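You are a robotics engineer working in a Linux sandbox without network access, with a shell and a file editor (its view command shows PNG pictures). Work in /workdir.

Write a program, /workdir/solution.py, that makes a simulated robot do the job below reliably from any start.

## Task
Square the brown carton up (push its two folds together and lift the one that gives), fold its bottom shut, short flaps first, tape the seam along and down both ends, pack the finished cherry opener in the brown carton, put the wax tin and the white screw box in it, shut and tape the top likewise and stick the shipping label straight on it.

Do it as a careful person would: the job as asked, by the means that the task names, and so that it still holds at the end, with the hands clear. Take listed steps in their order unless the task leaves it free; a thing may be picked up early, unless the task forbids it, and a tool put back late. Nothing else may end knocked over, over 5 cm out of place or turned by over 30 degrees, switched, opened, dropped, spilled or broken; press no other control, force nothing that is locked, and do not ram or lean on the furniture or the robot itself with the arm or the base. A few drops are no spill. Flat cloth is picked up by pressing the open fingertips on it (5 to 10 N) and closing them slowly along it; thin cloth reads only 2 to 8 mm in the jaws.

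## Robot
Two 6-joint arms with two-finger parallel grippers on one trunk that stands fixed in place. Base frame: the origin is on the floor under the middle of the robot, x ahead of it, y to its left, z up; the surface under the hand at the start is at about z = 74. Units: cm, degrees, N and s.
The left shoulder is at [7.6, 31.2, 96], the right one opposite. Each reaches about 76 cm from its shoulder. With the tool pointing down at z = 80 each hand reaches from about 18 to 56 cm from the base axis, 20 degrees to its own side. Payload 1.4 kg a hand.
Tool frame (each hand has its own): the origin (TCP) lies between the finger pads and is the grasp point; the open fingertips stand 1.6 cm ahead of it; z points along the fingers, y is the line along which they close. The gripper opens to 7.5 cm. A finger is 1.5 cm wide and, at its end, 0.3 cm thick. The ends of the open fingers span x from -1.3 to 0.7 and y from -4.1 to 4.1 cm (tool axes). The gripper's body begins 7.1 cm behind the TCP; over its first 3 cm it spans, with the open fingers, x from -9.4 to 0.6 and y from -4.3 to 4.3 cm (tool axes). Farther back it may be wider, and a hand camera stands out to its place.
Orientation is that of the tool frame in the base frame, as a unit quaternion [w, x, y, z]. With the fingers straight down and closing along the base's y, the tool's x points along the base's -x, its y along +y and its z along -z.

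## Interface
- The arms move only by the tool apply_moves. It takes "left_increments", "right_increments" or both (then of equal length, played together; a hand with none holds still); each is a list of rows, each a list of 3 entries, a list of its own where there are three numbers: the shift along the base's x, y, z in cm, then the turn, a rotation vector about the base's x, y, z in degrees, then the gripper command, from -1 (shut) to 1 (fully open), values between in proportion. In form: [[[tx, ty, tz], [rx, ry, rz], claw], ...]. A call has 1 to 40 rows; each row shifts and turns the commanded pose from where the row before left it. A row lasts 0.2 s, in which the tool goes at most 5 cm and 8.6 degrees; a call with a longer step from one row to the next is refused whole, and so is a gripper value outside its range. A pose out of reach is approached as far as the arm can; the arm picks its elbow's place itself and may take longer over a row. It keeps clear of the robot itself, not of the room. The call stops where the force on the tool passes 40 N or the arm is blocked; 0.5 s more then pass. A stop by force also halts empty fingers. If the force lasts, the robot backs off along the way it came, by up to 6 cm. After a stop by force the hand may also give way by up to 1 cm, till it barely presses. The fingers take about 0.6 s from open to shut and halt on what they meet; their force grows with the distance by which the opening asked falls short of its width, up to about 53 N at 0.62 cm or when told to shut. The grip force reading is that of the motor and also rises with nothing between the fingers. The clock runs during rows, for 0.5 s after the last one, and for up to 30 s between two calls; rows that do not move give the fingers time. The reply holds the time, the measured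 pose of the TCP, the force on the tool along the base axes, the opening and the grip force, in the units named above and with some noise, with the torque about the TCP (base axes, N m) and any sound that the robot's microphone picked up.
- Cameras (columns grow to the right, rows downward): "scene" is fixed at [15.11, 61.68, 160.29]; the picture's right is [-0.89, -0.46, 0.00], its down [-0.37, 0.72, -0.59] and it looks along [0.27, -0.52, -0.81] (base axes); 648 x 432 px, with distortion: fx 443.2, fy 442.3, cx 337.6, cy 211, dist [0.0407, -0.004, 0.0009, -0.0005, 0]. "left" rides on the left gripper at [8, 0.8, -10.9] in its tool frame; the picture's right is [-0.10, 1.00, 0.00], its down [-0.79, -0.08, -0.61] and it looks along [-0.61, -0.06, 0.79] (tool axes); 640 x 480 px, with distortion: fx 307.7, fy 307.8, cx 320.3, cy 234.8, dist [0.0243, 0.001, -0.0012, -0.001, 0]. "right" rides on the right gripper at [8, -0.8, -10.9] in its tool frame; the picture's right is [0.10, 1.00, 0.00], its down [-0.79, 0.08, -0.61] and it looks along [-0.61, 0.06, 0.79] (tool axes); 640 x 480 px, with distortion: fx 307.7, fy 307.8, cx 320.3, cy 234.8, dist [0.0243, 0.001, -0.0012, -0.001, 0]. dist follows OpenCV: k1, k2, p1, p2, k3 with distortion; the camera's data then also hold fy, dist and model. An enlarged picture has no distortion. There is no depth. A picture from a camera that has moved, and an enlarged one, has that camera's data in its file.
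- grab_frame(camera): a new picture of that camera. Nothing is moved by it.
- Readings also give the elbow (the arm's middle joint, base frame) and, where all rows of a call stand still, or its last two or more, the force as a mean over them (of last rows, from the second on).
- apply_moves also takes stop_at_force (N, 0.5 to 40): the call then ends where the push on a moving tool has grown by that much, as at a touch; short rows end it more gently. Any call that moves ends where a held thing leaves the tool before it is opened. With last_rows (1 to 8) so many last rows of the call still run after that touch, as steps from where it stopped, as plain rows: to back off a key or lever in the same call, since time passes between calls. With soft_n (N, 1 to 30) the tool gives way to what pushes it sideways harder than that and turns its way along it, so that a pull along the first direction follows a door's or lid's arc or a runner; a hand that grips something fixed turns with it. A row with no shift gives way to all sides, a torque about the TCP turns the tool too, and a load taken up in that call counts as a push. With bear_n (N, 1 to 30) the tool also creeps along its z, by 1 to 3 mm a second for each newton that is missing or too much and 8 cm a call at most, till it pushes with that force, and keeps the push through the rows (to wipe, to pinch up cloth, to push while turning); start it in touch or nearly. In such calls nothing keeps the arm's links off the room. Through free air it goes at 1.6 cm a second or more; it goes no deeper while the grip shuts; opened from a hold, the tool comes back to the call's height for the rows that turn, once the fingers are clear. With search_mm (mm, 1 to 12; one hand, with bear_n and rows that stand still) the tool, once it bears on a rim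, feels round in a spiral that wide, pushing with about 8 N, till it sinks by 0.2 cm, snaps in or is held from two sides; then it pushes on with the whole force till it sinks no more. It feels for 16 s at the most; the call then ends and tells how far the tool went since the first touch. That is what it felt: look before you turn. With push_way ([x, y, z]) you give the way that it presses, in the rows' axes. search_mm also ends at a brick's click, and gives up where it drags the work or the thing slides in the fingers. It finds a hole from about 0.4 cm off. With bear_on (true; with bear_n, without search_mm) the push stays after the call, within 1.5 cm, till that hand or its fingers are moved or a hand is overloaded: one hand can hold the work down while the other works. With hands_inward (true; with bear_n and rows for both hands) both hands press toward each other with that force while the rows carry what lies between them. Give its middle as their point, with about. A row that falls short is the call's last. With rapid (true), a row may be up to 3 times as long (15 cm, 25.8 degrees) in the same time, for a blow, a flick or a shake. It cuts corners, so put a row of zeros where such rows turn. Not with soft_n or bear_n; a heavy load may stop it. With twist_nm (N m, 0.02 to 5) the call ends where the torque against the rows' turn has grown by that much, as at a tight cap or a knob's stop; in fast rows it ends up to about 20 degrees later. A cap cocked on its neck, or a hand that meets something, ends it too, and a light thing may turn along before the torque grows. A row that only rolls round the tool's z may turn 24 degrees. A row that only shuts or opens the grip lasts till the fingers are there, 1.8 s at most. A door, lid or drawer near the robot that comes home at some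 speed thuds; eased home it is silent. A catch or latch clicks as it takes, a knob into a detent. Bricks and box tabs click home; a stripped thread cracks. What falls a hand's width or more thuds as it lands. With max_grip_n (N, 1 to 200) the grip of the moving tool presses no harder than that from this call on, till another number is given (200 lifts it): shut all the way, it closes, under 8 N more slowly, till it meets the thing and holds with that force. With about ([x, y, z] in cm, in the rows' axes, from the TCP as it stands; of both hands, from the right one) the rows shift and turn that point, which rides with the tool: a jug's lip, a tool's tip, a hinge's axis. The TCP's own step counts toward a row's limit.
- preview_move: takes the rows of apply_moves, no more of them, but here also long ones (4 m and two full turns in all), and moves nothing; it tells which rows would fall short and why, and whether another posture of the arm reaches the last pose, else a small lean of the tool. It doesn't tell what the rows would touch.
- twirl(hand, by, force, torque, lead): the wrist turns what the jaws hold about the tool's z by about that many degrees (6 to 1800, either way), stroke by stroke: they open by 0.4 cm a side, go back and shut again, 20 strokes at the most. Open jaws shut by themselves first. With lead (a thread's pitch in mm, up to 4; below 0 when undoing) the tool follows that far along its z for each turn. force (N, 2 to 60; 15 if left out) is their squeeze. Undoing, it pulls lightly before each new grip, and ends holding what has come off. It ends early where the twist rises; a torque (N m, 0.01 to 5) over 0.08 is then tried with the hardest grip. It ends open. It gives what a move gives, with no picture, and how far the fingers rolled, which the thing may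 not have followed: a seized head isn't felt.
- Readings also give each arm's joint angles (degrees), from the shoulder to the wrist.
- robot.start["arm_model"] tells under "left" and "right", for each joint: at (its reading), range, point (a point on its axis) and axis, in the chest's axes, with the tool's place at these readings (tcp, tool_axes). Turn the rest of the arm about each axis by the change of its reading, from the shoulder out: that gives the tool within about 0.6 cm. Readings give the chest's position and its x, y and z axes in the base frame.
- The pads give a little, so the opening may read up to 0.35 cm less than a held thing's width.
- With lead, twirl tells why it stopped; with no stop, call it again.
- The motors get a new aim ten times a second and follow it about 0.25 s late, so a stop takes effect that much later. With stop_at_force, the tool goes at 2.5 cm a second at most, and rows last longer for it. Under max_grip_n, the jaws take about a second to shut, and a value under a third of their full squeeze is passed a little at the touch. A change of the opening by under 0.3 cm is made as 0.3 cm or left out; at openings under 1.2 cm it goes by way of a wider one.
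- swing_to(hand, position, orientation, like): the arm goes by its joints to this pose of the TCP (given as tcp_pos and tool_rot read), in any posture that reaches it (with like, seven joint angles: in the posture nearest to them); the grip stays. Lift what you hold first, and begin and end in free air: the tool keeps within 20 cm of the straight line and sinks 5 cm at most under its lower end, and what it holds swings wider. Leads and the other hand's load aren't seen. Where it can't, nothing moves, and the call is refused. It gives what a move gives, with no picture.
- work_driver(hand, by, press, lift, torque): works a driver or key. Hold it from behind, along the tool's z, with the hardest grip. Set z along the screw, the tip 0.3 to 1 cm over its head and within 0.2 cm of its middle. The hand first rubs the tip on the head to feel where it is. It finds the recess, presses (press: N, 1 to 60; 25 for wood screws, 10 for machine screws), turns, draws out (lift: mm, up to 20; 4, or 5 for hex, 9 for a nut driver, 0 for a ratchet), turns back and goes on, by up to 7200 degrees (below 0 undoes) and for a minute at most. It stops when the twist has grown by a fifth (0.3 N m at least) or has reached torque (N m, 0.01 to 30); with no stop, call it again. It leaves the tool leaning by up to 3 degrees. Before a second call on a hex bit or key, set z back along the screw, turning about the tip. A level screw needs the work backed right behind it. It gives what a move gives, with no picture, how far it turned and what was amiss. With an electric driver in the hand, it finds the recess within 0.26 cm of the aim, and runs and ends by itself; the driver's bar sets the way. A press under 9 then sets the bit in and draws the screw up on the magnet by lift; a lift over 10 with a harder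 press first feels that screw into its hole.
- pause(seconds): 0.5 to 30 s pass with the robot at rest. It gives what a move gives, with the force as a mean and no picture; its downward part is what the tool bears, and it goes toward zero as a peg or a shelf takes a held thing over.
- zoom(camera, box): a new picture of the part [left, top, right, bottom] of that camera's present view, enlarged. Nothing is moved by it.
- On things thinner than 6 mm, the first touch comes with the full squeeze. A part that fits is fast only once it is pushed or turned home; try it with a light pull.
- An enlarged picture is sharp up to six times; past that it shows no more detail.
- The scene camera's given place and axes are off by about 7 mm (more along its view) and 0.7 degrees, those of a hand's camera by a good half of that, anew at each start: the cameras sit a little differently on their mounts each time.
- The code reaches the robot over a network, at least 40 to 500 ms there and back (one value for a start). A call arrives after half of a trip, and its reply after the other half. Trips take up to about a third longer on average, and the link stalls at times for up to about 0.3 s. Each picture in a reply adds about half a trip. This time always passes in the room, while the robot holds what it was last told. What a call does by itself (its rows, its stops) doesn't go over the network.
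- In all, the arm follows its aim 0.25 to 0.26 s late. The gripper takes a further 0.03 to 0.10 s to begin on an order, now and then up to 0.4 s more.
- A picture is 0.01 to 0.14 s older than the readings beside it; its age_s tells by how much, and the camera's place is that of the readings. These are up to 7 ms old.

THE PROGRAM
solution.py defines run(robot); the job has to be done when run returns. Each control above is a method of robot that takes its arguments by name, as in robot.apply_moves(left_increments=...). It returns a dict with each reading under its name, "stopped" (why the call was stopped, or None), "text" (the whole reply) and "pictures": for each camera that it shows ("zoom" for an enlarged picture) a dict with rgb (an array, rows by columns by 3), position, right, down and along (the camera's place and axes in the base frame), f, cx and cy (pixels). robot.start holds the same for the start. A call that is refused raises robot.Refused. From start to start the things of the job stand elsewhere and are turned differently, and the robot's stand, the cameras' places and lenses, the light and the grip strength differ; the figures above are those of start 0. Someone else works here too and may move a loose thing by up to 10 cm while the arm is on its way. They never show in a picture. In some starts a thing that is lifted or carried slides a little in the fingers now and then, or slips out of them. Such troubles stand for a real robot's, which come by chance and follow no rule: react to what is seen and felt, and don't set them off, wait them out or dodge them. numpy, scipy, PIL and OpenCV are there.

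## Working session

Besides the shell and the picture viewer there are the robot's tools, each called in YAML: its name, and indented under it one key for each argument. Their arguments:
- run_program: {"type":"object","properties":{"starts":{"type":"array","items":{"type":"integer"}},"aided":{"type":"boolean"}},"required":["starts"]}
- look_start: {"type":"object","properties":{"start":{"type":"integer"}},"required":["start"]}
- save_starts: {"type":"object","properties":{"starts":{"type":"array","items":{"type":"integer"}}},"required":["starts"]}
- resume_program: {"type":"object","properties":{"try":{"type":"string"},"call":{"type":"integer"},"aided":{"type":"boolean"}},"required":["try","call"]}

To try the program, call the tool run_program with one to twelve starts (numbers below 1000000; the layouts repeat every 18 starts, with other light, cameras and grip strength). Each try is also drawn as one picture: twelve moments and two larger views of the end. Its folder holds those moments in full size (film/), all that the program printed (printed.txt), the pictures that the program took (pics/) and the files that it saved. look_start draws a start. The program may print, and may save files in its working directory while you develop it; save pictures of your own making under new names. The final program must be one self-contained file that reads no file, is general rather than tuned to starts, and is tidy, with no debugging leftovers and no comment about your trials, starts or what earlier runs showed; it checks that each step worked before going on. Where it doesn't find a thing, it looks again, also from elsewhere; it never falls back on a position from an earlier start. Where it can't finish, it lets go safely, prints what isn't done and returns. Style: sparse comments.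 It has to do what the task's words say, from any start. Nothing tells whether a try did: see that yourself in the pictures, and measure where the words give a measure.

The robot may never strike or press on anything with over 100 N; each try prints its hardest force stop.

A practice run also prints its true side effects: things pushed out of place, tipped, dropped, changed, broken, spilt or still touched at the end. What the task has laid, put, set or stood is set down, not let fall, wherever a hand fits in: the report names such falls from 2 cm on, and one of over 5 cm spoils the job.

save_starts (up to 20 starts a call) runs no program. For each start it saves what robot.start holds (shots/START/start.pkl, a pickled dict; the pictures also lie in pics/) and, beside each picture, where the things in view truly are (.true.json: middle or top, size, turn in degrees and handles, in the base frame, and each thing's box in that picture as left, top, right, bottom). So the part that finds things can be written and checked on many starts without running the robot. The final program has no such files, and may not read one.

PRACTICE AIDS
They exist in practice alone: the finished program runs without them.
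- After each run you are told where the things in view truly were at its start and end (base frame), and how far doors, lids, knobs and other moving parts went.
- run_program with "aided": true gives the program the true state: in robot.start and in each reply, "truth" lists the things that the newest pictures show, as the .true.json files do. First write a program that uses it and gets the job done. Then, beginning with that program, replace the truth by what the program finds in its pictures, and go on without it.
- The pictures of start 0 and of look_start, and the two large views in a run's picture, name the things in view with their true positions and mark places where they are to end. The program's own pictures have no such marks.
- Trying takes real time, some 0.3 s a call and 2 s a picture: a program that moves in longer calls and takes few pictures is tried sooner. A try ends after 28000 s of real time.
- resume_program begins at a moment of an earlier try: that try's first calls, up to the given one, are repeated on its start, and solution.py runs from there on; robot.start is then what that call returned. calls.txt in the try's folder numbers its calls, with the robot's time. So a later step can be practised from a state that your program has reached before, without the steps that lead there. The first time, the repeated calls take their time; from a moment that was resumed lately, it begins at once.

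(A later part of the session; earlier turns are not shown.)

```bash
cd /workdir && cat src/60_carton.py
```

```text
# ---------------------------------------------------------------- the carton

WORK_SPOT = vec(37, 0)
RISE = {1: HIGH / 2 + FLAP, 0: LYING, -1: HIGH / 2 + BOARD}  # by quarter turns: bottom up, lying, upright
SHEAR, FLAPS, LONG_FLAPS, SHORT_FLAPS = 3, [4, 5, 6, 7], [4, 6], [5, 7]
# A long flap's angle, and the push inward and downward that it takes there.
CREASE = np.array([(0, 10, 20, 30, 45, 60, 75, 90), (1, 4, 6.5, 8, 8, 6, 3, 0), (0, 0.7, 2.3, 4.5, 5.5, 5.5, 6, 9)])
FORK = 2.0  # with one fingertip on the table, this opening sets the other level with the raised fold


def lean(arm, pitch, inward, camera=1):
    """A hand set by its fingertips, leaning in from its own side, the camera outside (1) or inside (-1)."""
    return ry(pitch) @ rz(-arm.side * inward) @ ry(90) @ rz(90 * arm.side * camera) @ BY_TIP


def lower_fold(shear, x):
    return at(x, (LONG + WIDE * sincos(shear)[1]) / 2)


def edge_points(solids):
    ends = np.vstack([corners([solid])[solid.edges] for solid in solids])
    points = np.linspace(ends[:, 0], ends[:, 1], 7).reshape(-1, 3)
    return points[np.unique(np.round(points / 1.5), axis=0, return_index=True)[1]]


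class Carton(Eyes):
    """Shapes and turns the carton. Its state: x, y, yaw, shear, and the four flaps of the end in work."""

    def __init__(self, robot):
        super().__init__(robot)
        self.state, self.turns, self.sealed, self.packed, self.doubted = None, 0, False, {}, None

    def look_round(self):
        self.state = np.r_[self.survey(), FLAT, np.zeros(4)]

    def shape(self, shear, flaps):
        return carton_solids(shear, *(([90] * 4, flaps) if self.sealed else (flaps, [0] * 4)))

    def standing(self, state, turns):
        return placed(on_table(state) @ at(z=RISE[turns]) @ ry(90 * turns), self.shape(state[SHEAR], state[FLAPS]))

    def note_carton(self, part=slice(0), value=0):
        self.state[part] = value
        self.room["carton"] = self.standing(self.state, self.turns)
        for name, pose in self.packed.items():
            self.room["carton"] += placed(on_table(self.state) @ pose, KINDS[name].bulk)

    @property
    def mouth(self):
        """The middle of the upper end, at the long flaps' hinges."""
        return on_table(self.state) @ at(z=RISE[self.turns] + HIGH / 2)

    def long_flap(self, side):
        return 5 + side * self.turns

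    def flap_angle(self, views, solids, flap, expected):
        """The angle at which a flap's rim lies best on the edges of brown patches."""
        own, end, length = solids[3 * (flap - 4) + 1 + self.sealed], 2 * self.sealed - 1, (LONG, WIDE)[flap % 2]
        rim = np.vstack([vec(FLAP, np.linspace(0.8, length - 0.8, 20)), vec(*grid(np.linspace(3, 7.6, 6), (0.15, length - 0.15)))])
        angles = np.arange(-6, 103, 3)
        rim, face = (apply(own.frame @ ry(end * (expected - angles)), vec(end * p[:, 0], p[:, 1], 0))
                     for p in (rim, np.clip(rim, 0.8, (FLAP - 0.7, length - 0.8))))
        total, count = 0, 0
        for view in views:
            uv, eye = view.project(rim), pos(view.pose)
            seen = (sample(view.hidden, uv, 1.0) == 0) & (norm(rim - eye, axis=2) > 15)
            seen &= ~np.any([behind(rim, eye, solid) for solid in solids if solid is not own], 0)
            total += (seen * sample(view.edges(), uv) * sample(brown(*view.tones()), view.project(face))).sum(1)
            count += seen.sum(1)
        shut = 0.6 * (angles == 90) * (expected > 75)  # a shut flap shows hardly any rim
        score = np.maximum(total / np.maximum(count, 12), shut) + 0.1 * ramp(np.abs(angles - expected), 16, 8)
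        weight = ramp(score - score.max(), -0.15, 0) * (np.abs(angles - angles[score.argmax()]) < 10)
        return weight @ angles / weight.sum()

    def fit_carton(self, views, state, turns, flaps=(), shear=2, reaches=(36, 24, 14, 8, 5, 4)):
        """The state that fits the views best, and the match. Each camera may wobble a little."""
        cameras = [view.pose for view in views]
        inside = [block((-7.5, 7.5), (-14, 14), (1, HIGH))] if turns else []

        def model(x):
            for view, camera, wobble in zip(views, cameras, x[8:].reshape(-1, 3)):
                view.pose = camera @ at(z=-30) @ turn(wobble) @ at(z=30)
            return {brown: self.standing(x, turns) + placed(on_table(x), inside)}

        wobbles = np.tile((0.25, 0.25, 0.4), len(views))
        spread = np.r_[3, 3, 8, shear, np.ones(4), wobbles]
        x, match = fit(views, model, np.r_[state, 0 * wobbles], spread, reaches)
        if len(flaps):
            x[flaps] = [self.flap_angle(views, model(x)[brown], flap, x[flap]) for flap in flaps]
            x, match = fit(views, model, np.r_[x[:8], 0 * wobbles], spread, reaches[1:])
        model(np.r_[state, 0 * wobbles])
        return x[:8], match

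    def see_carton(self, flaps=(), shears=(), tipped=False, glances=()):
        """Measure the carton and the flaps named, and return the views. It may have other shears, or have tipped."""
        eyes = [arm for arm in self.arms if not arm.load] * 2
        sides = [turns for turns in RISE if tipped and turns != self.turns and (self.sealed or turns >= 0)]
        guesses = [(np.r_[self.state[:3] + shift, shear, self.state[FLAPS]], turns)
                   for shift in sorted(vec(*grid([0, -8, 8], [0, -8, 8], [0, -30, 30])), key=norm)
                   for turns in (self.turns, *sides) for shear in (self.state[SHEAR], *shears)]
        for span, count, least in (((32, 46), len(guesses) // 3, 0.72), ((40, 55), len(guesses), 0.58)):
            views = [self.look(arm, corners(self.room["carton"]), span, vec(x, 0.6 * arm.side, 0.9), 30, ("carton",))
                     for arm, x in zip(eyes, (0, -0.45))] + list(glances)
            best = (0,)
            for k, (state, turns) in enumerate(guesses[:count]):
                if best[0] < 0.75:
                    state, match = self.fit_carton(views, state, turns, flaps, 15 if shears else 1 if self.sealed else 4)
                    best = max(best, (match - 0.05 * (turns != self.turns) - 0.02 * (k > 0), state, turns), key=lambda b: b[0])
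            if best[0] > least:
                _, self.state, self.turns = best
                self.note_carton()
                return views
        raise Trouble("the carton was not found")

    def confirm_carton(self):
        """A last glance from where the hands hover. A doubt that a full look has laid to rest is not raised again."""
        views = [self.snap(arm) for arm in self.arms if not arm.load]
        state, match = self.fit_carton(views, self.state, self.turns, reaches=(30, 16, 10, 7))
        doubted, self.doubted = self.doubted, None
        if (match < 0.4 or norm(state[:2] - self.state[:2]) > 2.3) and (doubted is None or norm(doubted - self.state[:2]) > 1):
            self.doubted = self.state[:2].copy()
            raise Trouble("the carton is not where it was")

    def gap(self, points, skip=("carton",)):
        """The least gap between each stack of points and what stands on or over the table."""
        solids = [PLATFORM] + [s for name, parts in self.room.items() if name not in ("top", *skip) for s in parts]
        return np.min([distance(points, solid).min(-1) for solid in solids], 0)

    def footing(self, spots):
        """By how much the standing carton would keep within the table's near edge at each spot."""
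        return apply(inv(self.place["table"]), spots)[..., 0] + TABLE_HALF[0] - LYING

    def fold_pose(self, arm, frame, shear, gap=0, fork=FORK):
        """The left fingertips on the lower fold, which is the frame's origin; the right ones on the fold that rises."""
        if arm is self.left:
            slant = np.interp(shear, (20, 95, 120), (22, 35, 58))
            return frame @ at(0, 0.3 + gap, 0.15 + 0.7 * ramp(shear, 25, 50)) @ rx(-slant) @ DOWN @ BY_TIP
        s, c = sincos(shear)
        fold = frame @ at(0, -LONG - WIDE * c - gap, BOARD + WIDE * s - (0 if fork else 0.7))
        return fold @ rx(np.interp(shear, (12, 110), (21, 50)) if fork else 5) @ DOWN @ BY_TIP @ at(y=-fork / 2 - 0.3)

    def rate_folds(self, frames, shears, fork=FORK):
        return np.min([self.rate(arm, self.fold_pose(arm, frames[:, None], vec(*shears), 0.9, fork), 1.5,
                                 skip=("carton", "arms", "top"), width=width) for arm, width in zip(self.arms, (0, fork))], (0, 2))

    def along_folds(self, shears, fork):
        """Where along the folds the hands have most room."""
        xs = np.linspace(-5, 5, 11)
        return xs[np.argmax(self.rate_folds(on_table(self.state) @ lower_fold(shears[0], xs), shears, fork) - np.abs(xs) / 40)]

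    def pinch(self, frames, shear, force, press=0, gap=0):
        s, c = sincos(shear)
        push = unit(vec(0, LONG + WIDE * c, -WIDE * s)) * vec(force)
        self.move(self.left.way(self.fold_pose(self.left, frames, shear, gap), vec(0, -push[..., 1], -press)),
                  self.right.way(self.fold_pose(self.right, frames, shear, gap, self.right.width),
                                 push - vec(0, 0, press * ramp(shear, 10, 4))), step=0.8)

    def take_folds(self, shear, fork, x):
        """Set the fingertips against both folds; returns the lower fold's frame."""
        frame = on_table(self.state) @ lower_fold(shear, x)
        for arm, width in zip(self.arms, (0, fork)):
            self.travel(arm, at(z=7) @ self.fold_pose(arm, frame, shear, 0.9, fork), width)
        self.confirm_carton()
        self.pinch(frame, shear, 0, 3, 0.9)
        if max((arm.pose - arm.goal)[2, 3] for arm in self.arms) > 0.9:
            raise Trouble("a fingertip came down on something")
        self.pinch(frame @ at(y=0.9), shear, vec(0, 7), 3)
        return frame @ at(y=0.9)

    def leave_folds(self, frame, shear, x):
        self.note_carton(slice(4), (*pos(frame @ inv(lower_fold(shear, x)))[:2], yaw(frame), shear))
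        self.move(*[arm.way(at(0, arm.side, [1, 3]) @ arm.goal) for arm in self.arms])

    def square_up(self):
        shears = FLAT, 30, 60, 88
        self.see_carton(shears=shears)
        if self.state[SHEAR] < 7:
            self.slide_flat()
        if self.state[SHEAR] < 81:
            self.bend_walls(FLAT if self.state[SHEAR] < 7 else self.state[SHEAR])
            self.see_carton(shears=shears)
        if self.state[SHEAR] < 81:
            raise Trouble("the carton is not square")

    def slide_flat(self):
        """Bring the flat carton to where there is room to raise it."""
        x = self.along_folds([FLAT], 0)
        spots = on_table(np.c_[self.state[:3], grid(np.arange(29, 44), self.state[1] + np.arange(-10, 11), np.arange(-8, 9, 4))])
        sweep = edge_points(placed(at(z=LYING), carton_solids(FLAT)) + placed(at(0, WIDE / 2, LYING), carton_solids()))
        merit = np.min([np.max([self.rate_folds(spots @ lower_fold(FLAT, u), (FLAT, 30, 60)) for u in (-5, 0, 2.5, 5)], 0),
                        self.rate_folds(spots @ lower_fold(FLAT, x), [FLAT], 0) + 0.3, self.gap(apply(spots, sweep)) / 2,
                        self.footing(pos(spots))], 0)
        k = np.argmax(merit - (norm(pos(spots)[:, :2] - (WORK_SPOT[0], self.state[1]), axis=1) + np.abs(yaw(spots))) / 50)
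        if merit[0] < merit[k] - 0.2:
            first, last = self.take_folds(FLAT, 0, x), spots[k] @ lower_fold(FLAT, x)
            self.pinch(at(z=[0.7, 0.7, 0, 0]) @ [first, last, last, last], FLAT, vec(7, 7, 7, 0))
            self.leave_folds(last, FLAT, x)
            self.see_carton(shears=[30])

    def bend_walls(self, shear):
        """Push the two folds together, lift the one that gives, and bend the walls past square, since they spring back."""
        x = self.along_folds((shear, 30, 60), FORK)
        frame = self.take_folds(shear, FORK, x)
        squeeze = (10, 20, 35, 60, 130), (20, 14, 9, 7, 5)
        angles = np.linspace(shear, max(shear, 45), 14)
        self.pinch(frame, angles, np.interp(angles, *squeeze), 2 * ramp(angles, 35, 15))
        if not -4.5 < norm(pos(self.left.pose - self.right.pose)) - norm(pos(self.left.goal - self.right.goal)) < 2.2:
            self.pinch(frame, angles[::-1], 6)
            raise Trouble("the folds did not give")

        shifts = np.arange(-14.0, 1)
        merit = np.minimum(self.rate_folds(at(y=shifts) @ frame, [130]), self.rate_folds(at(0, shifts, 3) @ frame, [86]))
        shift = shifts[np.argmax(merit - np.abs(frame[1, 3] - LONG / 2 + shifts - WORK_SPOT[1]) / 25)]
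        angles = np.linspace(angles[-1], 127, 20)
        frames = at(y=shift * ramp(angles, angles[0], 108)) @ frame
        self.pinch(frames, angles, np.interp(angles, *squeeze))
        self.pause(7)
        self.pinch(frames[-1], vec(116, 106, 96, 86), vec(4, 3, 2, 0))
        self.leave_folds(frames[-1], 88, x)

    def best_spot(self, near, turns):
        """The nearest spot that leaves room round the square carton."""
        shifts = vec(*grid(np.arange(-8, 9, 0.5), np.arange(-4, 5)), 0)
        spots, points = vec(*near[:2], 0) + shifts, edge_points(self.standing(np.r_[0, 0, 0, 90, self.state[FLAPS]], turns))
        room = np.minimum(self.gap(points + spots[:, None]), 2 * self.footing(spots))
        return spots[np.argmax(np.minimum(room, 3) - 0.1 * norm(shifts, axis=1))]

    def centre_carton(self, within=2.5):
        self.slide_carton(self.best_spot(WORK_SPOT, self.turns), within)

    def slide_carton(self, spot, within):
        if norm(spot[:2] - self.state[:2]) > within or abs(self.state[2]) > 2.5 * within:
            self.carry(spot, self.turns)

    def turning_spots(self, near, turns):
        """Where the next quarter turn is best begun and ended."""
        best = (-9,)
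        for spot in [near] + sorted(vec(*grid([34, 37, 40], [-6, -3, 0, 3])), key=lambda p: norm(p - WORK_SPOT)):
            if best[0] < 0.55:
                ends = self.best_spot(spot, self.turns), self.best_spot(spot, turns)
                best = max(best, (self.plan_carry(*ends, turns)[0], ends), key=lambda b: b[0])
        return best[1]

    def turn_carton(self, turns):
        self.see_carton(tipped=True)
        while self.turns != turns:
            wanted = self.turns + np.sign(turns - self.turns)
            start, end = self.turning_spots(self.state, wanted)
            if self.plan_carry(self.state[:3], end, wanted)[0] < 0.4:
                self.slide_carton(start, 1)
            self.carry(end, wanted)
            if self.turns != wanted:
                raise Trouble("the carton did not turn over")

    def turn_upright(self):
        self.sealed = True
        self.note_carton(FLAPS, 0)
        self.turn_carton(-1)

    def plan_carry(self, start, end, turns):
        """How well both open hands can take the carton from spot to spot with at most a quarter turn, and their ways."""
        turning = turns - self.turns
        shares = vec(0, 0, 0.25, 0.5, 0.75, 1, 1)
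        tilts, points = ry(90 * (self.turns + turning * shares)), edge_points(self.shape(90, self.state[FLAPS]))
        lift = vec(0, 2, 2, 2, 2, 2, 0) * abs(turning)
        path = on_table((start + np.outer(shares, end - start)).T) @ at(z=lift - apply(tilts, points)[..., 2].min(1)) @ tilts
        shifts = np.arange(-6, 6.1, 0.5)[:, None]
        gaps = np.minimum(self.gap(apply(at(shifts * (lift > 0)) @ path, points)), 2.5)
        shifts = shifts[(gaps - 0.1 * np.abs(shifts)).argmax(0), 0]
        path = at(shifts) @ path @ inv(tilts[3]) @ at(z=2.5 if turning else 1)

        path = path[[0, 0, 0, 1, 2, 3, 4, 5, 6, 6, 6]]
        apart, squeeze = np.r_[2, np.zeros(9), 2], np.r_[0, 0, np.ones(7), 0, 0]
        pitch, inward, camera = grid(np.arange(50, 101, 5), (50, 56, 63, 72), (-1, 1))
        rating, ways = gaps.max(0).min() / 1.5, []
        for arm in self.arms:
            options = path @ at(y=arm.side * (LONG / 2 + 0.6 + apart)) @ lean(arm, pitch, inward + 2 * camera, camera)[:, None]
            push = squeeze[:, None] * (0.7 * EZ - 8 * arm.side * path[:, :3, 1])
            own, k = self.best(arm, options, push=push, skip=("carton", "arms"), width=OPEN)
            rating, ways = min(rating, own), ways + [(arm, options[k], push)]
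        return rating, ways

    def carry(self, spot, turns):
        rating, ways = self.plan_carry(self.state[:3], spot, turns)
        if rating < -0.3:
            raise Trouble("there is no room to take hold of the carton")
        for arm, poses, _ in ways:
            self.travel(arm, poses[0], OPEN)
        self.confirm_carton()
        self.settle(*self.arms, within=0.3)
        self.move(*[arm.way(poses, push) for arm, poses, push in ways], step=1.0, spin=4)
        self.turns, tipped = turns, turns != self.turns
        self.note_carton(slice(3), spot)
        self.see_carton(tipped=tipped)

    def fold_short_flaps(self):
        """Both at once, and far past level, since they spring back."""
        self.see_carton(SHORT_FLAPS)
        self.centre_carton()
        angles = np.r_[-15:165:10, 166]
        s, c = sincos(angles)
        ways = []
        for arm in self.arms:
            tips = at(0, arm.side * (LONG / 2 - 6 * s + 0.5 * c), 6 * c + 0.5 * s - 0.3)
            ways.append(self.mouth @ tips @ lean(arm, 85, np.interp(angles, (0, 60, 100, 135, 180), (50, 40, 30, 15, -3))))
            self.travel(arm, ways[-1][0], 0)
        self.confirm_carton()
        self.move(*[arm.way(way, along(self.mouth, vec(0, -2 * arm.side * c, -2 * s))) for arm, way in zip(self.arms, ways)], step=1.3)
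        self.pause(6)
        self.move(*[arm.way(way[angles > 30][::-1]) for arm, way in zip(self.arms, ways)])
        self.note_carton(SHORT_FLAPS, 92)
        self.move(*[arm.way(at(0, 4 * arm.side, 2) @ arm.goal) for arm in self.arms])
        self.see_carton(SHORT_FLAPS)
        if self.state[SHORT_FLAPS].min() < 78:
            raise Trouble("a short flap stands up")

    def fold_long_flaps(self):
        self.see_carton(LONG_FLAPS)
        for side in (1, -1):
            flap = self.long_flap(side)
            if self.state[flap] < 42:
                self.centre_carton()
                self.crease(side, max(self.state[flap], 0))
                self.see_carton([flap])
            if self.state[flap] < 42:
                raise Trouble("a long flap stands up")

    def crease(self, side, resting):
        """Fold the near (-1) or far (1) long flap with one hand, while the other props the opposite wall."""
        arm, prop = self.arms[::-side]
        angles = np.linspace(resting, 90, 13)
        (s, c), radius = sincos(angles), np.interp(angles, (45, 90), (6.45, 5.2))
        inward, height = radius * s - 0.3 * c, radius * c + 0.3 * s
        tips = self.mouth @ at(side * (LYING - np.r_[inward[0] - 4, inward, 5.6]), 0, np.r_[height[0], height, 7])
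        push, press = (np.interp(angles, CREASE[0], row) * ramp(angles, resting, 1.8 * resting + 1) for row in CREASE[1:])
        forces = along(self.mouth, vec(-side * np.pad(push, 1), 0, -np.pad(press, 1)))
        overhang, slant = grid(np.arange(0, 41, 5), np.arange(25, 46, 5))
        options = tips @ lean(arm, 90 - side * overhang, slant)[:, None]
        cost = (np.abs(overhang - 30) + np.abs(slant - 35)) / 60
        way = options[self.choose(arm, options, cost, push=forces, skip=("carton", "arms"), width=0)]
        hold = self.prop_poses(prop, -side, *arm.balls(arm.solve(way[::2])[0], 0))

        self.travel(prop, hold[0], 0)
        self.travel(arm, way[0], 0)
        self.confirm_carton()
        self.settle(*self.arms, within=0.3)
        self.move(arm.way(way[1:-1], forces[1:-1]), prop.way(hold[1], forces[1:-1] * (-1, -1, 0)), step=0.9)
        self.pause(10)
        self.move(arm.way(way[-1]), prop.way(hold[0]))
        self.note_carton(self.long_flap(side), 52)

    def prop_poses(self, arm, side, centres, radii):
        """Before and on the near or far wall, clear of the balls that the other arm sweeps."""
        pitch, slant, roll = grid(np.arange(30, 111, 10), np.arange(15, 76, 10), np.arange(0, 181, 30))
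        spots = self.mouth @ at(side * (LYING + vec(2.5, 0.5)), 0, -1.5)
        options = spots @ (lean(arm, pitch, slant) @ at(*TIP) @ rz(-arm.side * roll) @ BY_TIP)[:, None]
        apart = ball_gap(*arm.balls(arm.solve(options[:, 1])[0], 0), centres.reshape(-1, 3), np.tile(radii, len(centres)))
        return options[self.choose(arm, options, np.maximum(2 - apart, 0), push=-8 * side * EX, skip=("arms",), width=0, touch=("carton",), room=1)]
```

```bash
cd /workdir && cat src/70_hands.py src/75_tape.py src/80_pack.py
```

```text
# ---------------------------------------------------------------- carrying

GUN_BALLS = np.vstack([[(0, 0, 1.4, 1.4), (0, 0, 4.4, 1.4), (-3, 2.5, GUN_RISE, 2.9)], vec([-18, -21, -24, -28], HANDLE_Y, GUN_RISE, 1.7),
                       vec(*sincos(np.arange(0, 360, 60)), 0, 0) * 3.2 + (-10.6, 5.95, GUN_RISE, 2.9)])
OPENER_BALLS = np.vstack([vec(*(OPENER_SIDE * (1, s) - 0.95 * unit(OPENER_SIDE ** 3 * (1, 8 * s))).T, 0.95, 0.95) for s in (1, 0, -1)])

# For each thing: the widths where it is held, the grip, its weight, the centre of that, and balls that cover it.
Heft = namedtuple("Heft", "widths grip weight centre balls")
HEFTS = {
    "gun": Heft([2.2], 200, 4.0, vec(-12, 4.5, 2.6), GUN_BALLS),
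    "opener": Heft([3.7], 200, 3.5, vec(-3, 0, 1.2), OPENER_BALLS),
    "tin": Heft([5.0], 20, 0.4, EZ, vec(*sincos(np.arange(0, 360, 60)), 0, 0) * 1.5 + (0, 0, 1.1, 1.1)),
    "label": Heft([0], 200, 0, LABEL_RISE * EZ, vec(*grid((-2, 1.5, 4.7), (-2.8, 2.8)), LABEL_RISE, 1)),
    "box": Heft([4.0, 6.4], 15, 0.3, EZ, vec(*grid((-1.8, 0, 1.8), (-1, 1)), 1, 1)),
}
APPROACH = at(z=[-6, 0])


class Hands(Carton):
    """Picks things up, hands them over and sets them down."""

    def grasp(self, arm, name):
        heft = HEFTS[name]
        self.settle(arm)
        self.grip(arm, 0, heft.grip)
        if not heft.widths[0] - 0.6 < arm.opening < heft.widths[-1] + 0.6:
            raise Trouble(f"the {name} is not between the fingers")

    def hold(self, arm, name, grip):
        arm.load = Load(name, inv(grip), *HEFTS[name][2:])
        self.room.pop(name, None)

    def take(self, reply):
        super().take(reply)
        for arm in self.arms:
            if self.has_lost(arm):
                raise Slipped(f"the {arm.load.name} slipped")

    @staticmethod
    def has_lost(arm):
        return arm.load and arm.opening < HEFTS[arm.load.name].widths[0] - 0.8

    def pick(self, arm, name, grips, cost=0):
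        """Take a thing by the best of some grips, which are poses in its frame; returns that grip."""
        width = min(HEFTS[name].widths[-1] + 2.6, OPEN)
        for tries in range(5):
            ways = (self.place[name] @ grips)[:, None] @ APPROACH
            near = (norm(pos(ways[:, 0] - arm.goal), axis=1) < 2) & (norm(rotvec(ways[:, 0] @ inv(arm.goal)), axis=1) < 12)
            way = ways[self.choose(arm, ways, cost - 0.3 * near, width=width, skip=("arms",), touch=("top", name), room=1.5)]
            if tries and norm(pos(way[0] - arm.goal)) < 2 and norm(rotvec(way[0] @ inv(arm.goal))) < 12:
                break
            self.travel(arm, way[0], width)
            if not self.locate(name, [self.snap(arm)], pos(self.place[name]), 14, 0.6):
                self.find(name, arm)
        else:
            raise Trouble(f"the {name} does not keep its place")
        self.move(arm.way(way))
        self.grasp(arm, name)
        self.hold(arm, name, inv(self.place[name]) @ way[1])
        self.shift(arm, 4 * EZ, step=0.7)
        return inv(arm.load.pose)

    def let_go(self, arm, width):
        name, pose = arm.load.name, arm.pose @ arm.load.pose
        arm.load = None
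        self.move(arm.way(arm.goal), step=0.5)
        arm.relax()
        self.grip(arm, width)
        self.note(name, on_table((*pos(pose)[:2], yaw(pose))))

    def put(self, arm, places, cost=0):
        """Set the load down on the table, at the best of some places."""
        ways = at(z=[4, 1, -0.2]) @ places[:, None] @ inv(arm.load.pose)
        way = ways[self.choose(arm, ways, cost, skip=("arms",), touch=("top",), room=1.5)]
        self.travel(arm, way[0])
        self.settle(arm)
        self.move(arm.way(way), step=0.7)
        self.let_go(arm, min(arm.opening + 2.5, OPEN))
        self.move(arm.way(arm.goal @ APPROACH[0]))
        arm.idle = True

    def see_load(self, arm, views):
        """Measure how the load lies in the hand."""
        load, hand = arm.load, arm.pose
        for view in views:
            self.orient(view, show_load=True)
        looks = KINDS[load.name].looks
        if load.name == "gun":
            from_above = all((inv(hand @ load.pose) @ view.pose)[2, 3] > 12 for view in views)
            looks = {blue: [HANDLE] + [HUB] * from_above, orange: [ROLL, LEADER, ROLLER]}

        def pose(x):
            return at(*x[:3]) @ turn(x[3:]) @ load.pose

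        def model(x):
            return {colour: placed(hand @ pose(x), parts) for colour, parts in looks.items()}

        for swing in (0, -15, 15, -35, 35):
            x, match = fit(views, model, vec(0, 0, 0, 0, swing, 0), (1, 0.5, 0.7, 1.5, 6, 2), (40, 24, 14, 8, 5, 4))
            if match > 0.45:
                arm.load = load._replace(pose=pose(x))
                return
        raise Slipped(f"the {load.name} was not seen in the hand")

    def hand_over(self, giver, grip, places):
        """Pass the load to the other hand at the best of some places."""
        taker, name, back = self.other(giver), giver.load.name, at(z=[-7, 0])
        ways = {giver: places[:, None] @ inv(giver.load.pose) @ back, taker: places[:, None] @ grip @ back}
        self.hold(taker, name, grip)
        rating = np.min([self.rate(arm, way, 4, skip=("arms",)) for arm, way in ways.items()], (0, 2))
        taker.load = None
        k = np.argmax(rating - sum(norm(arm.solve(way[:, 1])[0] - arm.q, axis=1) for arm, way in ways.items()) / 2000)
        self.travel(giver, ways[giver][k, 1])
        self.travel(taker, ways[taker][k, 0], 6)
        self.see_load(giver, [self.snap(taker)])
        self.move(taker.way(giver.pose @ giver.load.pose @ grip @ back), step=1.5)
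        self.grasp(taker, name)
        self.hold(taker, name, grip)
        giver.load = None
        self.move(giver.way(giver.goal), taker.way(taker.goal), step=0.7, batch=3)
        self.grip(giver, 6)
        self.move(giver.way(giver.goal @ back[0]), step=1.5)
        giver.idle = True


# ---------------------------------------------------------------- taping

# The gun goes from the table to the right hand, to the left hand, and the other way round to the right hand again.
ON_TABLE, LIFTED, FOR_LEFT, FOR_RIGHT = range(4)
GUN_GRIPS = {LIFTED: at(-22, HANDLE_Y, GUN_RISE - 0.6) @ ry(180), FOR_LEFT: at(-26.6, HANDLE_Y, GUN_RISE),
             FOR_RIGHT: at(-18.8, HANDLE_Y, GUN_RISE) @ rx(180)}

# Stations of one strip, up an end wall and along the seam: outward from the middle, and upward from the hinges.
STRIP = np.vstack([vec(LONG / 2 + BOARD, [-5.3, -3.1, -0.9]), vec([11.6, 8.9, 6.2, 3.5, 0.8, -2], BOARD / 2)])
ON_WALL, HELD_BY_TAPE = 3, 6
ROLLER_RADIUS, ROLLER_FORCE = 1.2, 5.5
HANGING = ry(90) @ at(z=-GUN_RISE)


class Tape(Hands):
    """Tapes a seam in two overlapping strips: each hand does its own end, while the other holds the flaps down."""

    def __init__(self, robot):
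        super().__init__(robot)
        self.gun_grips, self.gun_home, self.bare = dict(GUN_GRIPS), None, {}

    @property
    def gun_stage(self):
        if self.right.load:
            return FOR_RIGHT if self.right.load.pose[0, 0] > 0 else LIFTED
        return FOR_LEFT if self.left.load else ON_TABLE

    def bring_gun(self, stage):
        x, y, z, swing, pitch = self.random.uniform((14, 0, 110, -8, -15), (30, 6, 124, 24, 95), (4000, 5)).T
        meetings = at(x, y, z) @ rz(swing) @ ry(pitch) @ rx(90) @ at(23, -HANDLE_Y, -GUN_RISE)
        while self.gun_stage != stage:
            then = self.gun_stage + np.sign(stage - self.gun_stage)
            if self.gun_stage == ON_TABLE:
                ahead, up, tilt = grid((0, 0.5, 1, 1.5, 2), (0, 0.5, 1, 1.4), np.arange(0, 25, 3))
                self.gun_grips[LIFTED] = self.pick(self.right, "gun", at(ahead, 0, up) @ GUN_GRIPS[LIFTED] @ ry(tilt),
                                                   np.abs(ahead - 0.5) / 20 + up / 3 + tilt / 60)
                self.gun_home = self.place["gun"] if self.gun_home is None else self.gun_home
            elif then == ON_TABLE:
                x, y = grid((0, 1, 2), (-1, 0, 1))
                self.put(self.right, at(x, y) @ self.gun_home, np.hypot(x, y) / 5)
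            else:
                self.hand_over(self.arms[self.gun_stage != FOR_LEFT], self.gun_grips[then], meetings)

    def see_tape(self):
        """Note which stations of the two strips are no more orange than the card beside them."""
        ends = [self.look(arm, apply(self.mouth, vec([-7, 7, 0, 0], arm.side * vec(15, 15, 15, -3), [0, 0, -7, 0])), (24, 36),
                          vec(-0.1, arm.side, 0.9), 25, ("carton",)) for arm in self.arms]
        views = self.see_carton(LONG_FLAPS, glances=ends)
        for arm, end in zip(self.arms, ends):
            points = apply(self.mouth, vec(np.c_[[-1, 1, -5, 5]], arm.side * STRIP[:, 0], np.maximum(STRIP[:, 1], -4.8)))
            votes = 0
            for view in views:
                tone, seen = shown([view], lambda red, yellow, bright: red + yellow, points)
                seen[:, :ON_WALL] *= view is end
                votes += (seen[:2] * seen[2:] * np.clip(tone[:2] - tone[2:] - 0.12, -0.12, 0.3)).sum(0)
            self.bare[arm.name] = (votes < 0) | (self.state[LONG_FLAPS].min() < 75)

    def make_room_to_tape(self):
        spots = np.c_[self.state[:3], grid(np.arange(31, 43), np.arange(-4, 7, 2), (0, 5))]
        moved = on_table(spots) @ inv(on_table(self.state))
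        merit = np.minimum(self.gap(apply(moved, edge_points(self.room["carton"]))) / 2, self.footing(spots.T) / 1.5).clip(max=1)
        for arm, stage in zip(self.arms, (FOR_LEFT, FOR_RIGHT)):
            way = self.gun_poses(arm, 0, *STRIP.T, np.arange(len(STRIP)) < ON_WALL, 1) @ GUN_GRIPS[stage]
            way = np.concatenate([way, at(z=11) @ way[-1:], at(z=-3) @ way[::3]])
            merit = np.minimum(merit, self.rate(arm, moved[:, None] @ way, skip=("arms", "carton")).min(1))
        for k in np.argsort(norm(spots.T - (*WORK_SPOT, 0), axis=1) / 50 - merit):
            if merit[0] > min(merit[k] - 0.2, 0.6):
                return
            if self.plan_carry(self.state[:3], spots[:, k], self.turns)[0] > 0.2:
                return self.carry(spots[:, k], self.turns)

    def tape_seam(self):
        if self.gun_stage == ON_TABLE:
            if "gun" not in self.room:
                self.find("gun", self.right)
            self.see_tape()
            self.make_room_to_tape()
        for arm, stage in zip(self.arms, (FOR_LEFT, FOR_RIGHT)):
            if self.bare[arm.name][:-1].any():
                self.bring_gun(stage)
                self.lay_strip(arm)
        self.bring_gun(ON_TABLE)
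        self.see_tape()
        if any(bare[:-1].any() for bare in self.bare.values()):
            raise Trouble("the seam is not taped all along")

    def gun_poses(self, arm, aside, out, up, on_wall, gap):
        """The gun with its roller over points of the carton; on_wall is 1 on the end wall and 0 on top."""
        spots = vec(aside, out, up) + vec(0, on_wall, np.logical_not(on_wall)) * (vec(gap) + ROLLER_RADIUS)
        tilt = np.where(on_wall, -4, 10 - 3 * np.asarray(gap))
        return self.mouth @ at(spots[..., 0]) @ rz(90 - 90 * arm.side) @ at(0, *spots.T[1:]) @ rx(tilt) @ HANGING

    def roller_way(self, arm, aside, out, up, on_wall, gap=0, force=0, drag=0):
        push = along(self.mouth, -vec(0, arm.side * np.maximum(on_wall, drag), np.logical_not(on_wall)) * vec(force))
        return arm.way(self.gun_poses(arm, aside, out, up, on_wall, gap) @ inv(arm.load.pose), push, apply(arm.load.pose, GUN_RISE * EZ))

    def holder_poses(self, arm, out, up):
        return self.mouth @ at(0, arm.side * np.asarray(out), up) @ lean(arm, 90, 38)

    def rips(self, *ways):
        """Follow ways with the roller; whether tape was heard to come off the roll."""
        self.heard = ""
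        for way in ways:
            self.move(way, step=0.7)
        return "rip" in self.heard

    def lay_strip(self, arm):
        holder, bare = self.other(arm), self.bare[arm.name]
        self.travel(arm, self.gun_poses(arm, 0, 18, 4, 1, 0) @ inv(arm.load.pose))
        self.see_carton(LONG_FLAPS)
        roll = corners(placed(arm.pose @ arm.load.pose, [ROLL]))
        self.see_load(arm, [self.look(holder, roll, (22, 36), vec(x * arm.side, holder.side, 0.3), 20, ("carton",)) for x in (0.15, 0.7)])
        self.travel(holder, self.holder_poses(holder, 4, 8), 6.2)
        self.settle(holder)
        self.move(holder.way(self.holder_poses(holder, 4, [4, 2, 0.3]), np.outer([1, 8, 16], -EZ)), step=0.8)

        aside = 0
        self.move(self.roller_way(arm, aside, STRIP[0, 0], [3, STRIP[0, 1]], 1, 1.5))
        self.settle(arm)
        for k, station in enumerate(STRIP):
            on_wall = int(k < ON_WALL)
            first = station if k == 0 else vec(14, station[1]) if k == ON_WALL else STRIP[k - 1]
            if k == ON_WALL:
                self.move(self.roller_way(arm, aside, [STRIP[0, 0]] * 2 + [14], [-0.5, 2.4, 0], [1, 1, 0], [0, 0.2, 1.2]), step=0.7)
                self.settle(arm)
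            if k == HELD_BY_TAPE:
                self.move(holder.way(self.holder_poses(holder, [4, 19], [4, 5])))
                self.note_carton(FLAPS, 90)
            land = [self.roller_way(arm, aside, *first, on_wall, 0, [0, ROLLER_FORCE])] * (k in (0, ON_WALL))
            if not self.rips(*land, self.roller_way(arm, aside, *station, on_wall, 0, ROLLER_FORCE, 0.1)) and bare[k]:
                aside = self.seek_seam(arm, aside, first, station, on_wall)
            bare[k] = False
        self.bare[holder.name][-2:] = False
        self.move(self.roller_way(arm, aside, *STRIP[-1], 0, [0, 11]), step=1.2)
        holder.idle = True

    def seek_seam(self, arm, aside, first, last, on_wall):
        """Roll a stretch again, farther and farther to each side, till the tape takes."""
        stretch = np.array([last, last, first, first, first, last]).T
        for offset in aside + vec(1, -1, 2, -2) * (-1 if aside > 0 else 1):
            if self.rips(self.roller_way(arm, offset, *stretch, on_wall, vec(0, 1, 1, 0, 0, 0), vec(0, 0, 0, 0, 1, 1) * (ROLLER_FORCE + 1))):
                return offset
        return aside


# ---------------------------------------------------------------- packing

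FLOOR = 2 * BOARD
RESTS = at([2.2, 8.4, -10], 0, 1.9)  # flat places on the opener
HEIGHTS = vec(26, 22, 19, 16, 12, 8, 4, 1.5)


def grips_on(name):
    """Grips in a thing's frame, with the hand leaning toward its camera, and what each costs."""
    if name == "opener":
        spin, tilt = grid((0, 180), (0, -12, -24))
        return at(-3.5, 0, 3.6) @ rz(spin) @ ry(180 - tilt), np.abs(tilt) ** 0.5 / 5
    spin, askew, tilt, short = grid(np.arange(0, 360, 90), np.arange(-42, 43, 7), (0, 10, 20, 30, 40, 48, 54), (0, 1, 2))
    cost = (tilt / 80) ** 2 + (short * 2 if name == "tin" else short / 4 + (askew / 35) ** 2 + spin % 180 / 600)
    return at(z=1.8 + 0.5 * ramp(tilt, 45, 54)) @ rz(spin + askew) @ at(-short) @ ry(180 - tilt), cost


class Packing(Tape):
    """Lowers the opener to the carton's floor, and sets the small things on it."""

    def way_in(self, arm, name, grip):
        """The best way from above the flaps down to a free place, and its rating. High up, the hand leans toward its shoulder."""
        spots, askew = [FLOOR * EZ], vec(0)
        if name != "opener":
            spots, askew = pos(self.packed["opener"] @ RESTS), vec(0, -10, 10)
        if "tin" in self.packed:
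            tin = pos(self.packed["tin"])
            spots = [p for p in spots if norm(p - tin) > 5.3] + [tin + TIN_HIGH * EZ]
        places = on_table(self.state) @ np.concatenate([at(*p) @ rz(askew - 90 * arm.side - yaw(grip)) for p in spots])
        how = dict(room=1, skip=("arms", name), touch=("top",))
        below, k = self.best(arm, at(z=HEIGHTS[-2:]) @ places[:, None] @ grip, places[:, 2, 3] / 4, **how)
        pitch, slant, level = (a[:, None] for a in grid(np.arange(0, 25, 6), np.arange(0, 31, 6), (2, 6, 10)))
        share, middle = ramp(HEIGHTS, level, HEIGHTS[0]), at(*pos(places[k]))
        ways = at(0, 0.5 * arm.side * (HEIGHTS > 10), HEIGHTS) @ middle @ rx(-arm.side * slant * share) @ ry(-pitch * share) @ inv(middle) @ places[k] @ grip
        above, k = self.best(arm, ways[:, :-2], (pitch + slant)[:, 0] / 300, **how)
        return above if name == "opener" else min(above, below + 0.5), ways[k]

    def plan_packing(self, name):
        """How well a thing can be packed from where it lies, by which hand, and what each grip then costs."""
        grips, cost = grips_on(name)
        kinds = np.round(grips[:, 2, 2] + (grips[:, 1, 1] if name == "opener" else 0), 3)
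        plans = []
        for arm in self.arms:
            inward = np.zeros(len(grips))
            for kind in set(kinds):
                grip = grips[kinds == kind][cost[kinds == kind].argmin()]
                arm.load = Load(name, inv(grip), *HEFTS[name][2:])
                inward[kinds == kind] = self.way_in(arm, name, grip)[0]
                arm.load = None
            total = cost + np.clip(0.6 - inward, 0, 1)
            plans.append(((self.rate_grips(arm, name, self.place[name] @ grips) - total).max(), arm, total))
        return max(plans, key=lambda plan: plan[0])

    def rate_grips(self, arm, name, poses):
        ways = poses[..., None, :, :] @ APPROACH
        return merit_of(self.rate(arm, ways, 1.5, skip=("arms", name), width=OPEN, touch=("top",)).min(-1))

    def take_up(self, name):
        """Pick a thing up for packing; one that lies awkwardly is first set down in a handier place."""
        spot, grips = pos(self.find(name, self.left)), grips_on(name)[0]
        if min(distance(spot, solid) for solid in self.room["carton"]) < 11 and self.plan_packing(name)[0] < -0.5:
            self.see_carton()
            self.slide_carton(self.best_spot(self.state[:2] + 5 * unit(self.state[:2] - spot[:2]), self.turns), 1)
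        for tries in range(3):
            merit, arm, cost = self.plan_packing(name)
            self.pick(arm, name, grips, cost)
            if merit > 0.25 or tries == 2:
                return arm
            x, y, spin = grid(np.arange(-15, 13, 3), np.arange(-12, 13, 3), (0, -25, 25))
            places, good = at(x, y) @ self.place[name] @ rz(spin), np.argsort(cost)[:60]
            merits = (self.rate_grips(arm, name, places[:, None] @ grips[good]) - cost[good]).max(1)
            tight = np.maximum(3 - self.gap(apply(places, corners(KINDS[name].bulk)), ()), 0)
            self.put(arm, places, tight + norm(vec(x, y, spin / 5), axis=1) / 80 - merits)

    def pack(self, name):
        arm = next((arm for arm in self.arms if arm.load), None)
        if not arm:
            if name not in self.room and self.see_inside(name):
                return
            if name == "opener":
                self.see_carton()
                self.centre_carton()
            arm = self.take_up(name)
        self.lower_in(arm, name)
        if not self.see_inside(name):
            raise Trouble(f"the {name} is not in the carton")

    def lower_in(self, arm, name):
        self.see_carton()
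        if name == "opener":
            self.see_load(arm, [self.snap(arm)])
        rating, way = self.way_in(arm, name, inv(arm.load.pose))
        if rating < -0.7:
            raise Trouble(f"the {name} does not go in as it is held")
        self.travel(arm, way[0])
        for poses in np.split(way, [2, 4]):
            self.settle(arm)
            self.move(arm.way(poses), step=1)
            if (arm.pose - arm.goal)[2, 3] > 1.2:
                self.move(arm.way(way[way[:, 2, 3] > arm.goal[2, 3]][::-1]))
                raise Trouble(f"the {name} caught on the carton")
        self.settle(arm)
        self.shift(arm, -HEIGHTS[-1] * EZ, step=1)
        self.let_go(arm, min(arm.opening + 2, OPEN))
        del self.room[name]
        self.move(arm.way(way[::-1]))

    def see_inside(self, name):
        """Whether a patch of the thing's colour shows in the carton; its place there is noted."""
        floor, spots = on_table(self.state), vec(*np.meshgrid(np.arange(-7.5, 8, 0.5), np.arange(-14, 14.5, 0.5)), FLOOR + 3)
        view = self.look(self.left, apply(floor, spots[::56, ::30].reshape(-1, 3)), (30, 42), EZ, 14, ("carton",))
        colour = {"opener": cherry, "tin": lemon, "box": white_or_blue}[name]
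        share = cv2.blur(shown([view], colour, apply(floor, spots))[0], (7, 7), borderType=cv2.BORDER_CONSTANT)
        if share.max() > 0.65:
            lengthwise = at(z=FLOOR) @ rz(90 * np.sign(yaw(self.place[name])))
            self.packed[name] = lengthwise if name == "opener" else at(*spots.reshape(-1, 3)[share.argmax()] - 1.1 * EZ)
            self.note_carton()
        return name in self.packed
```

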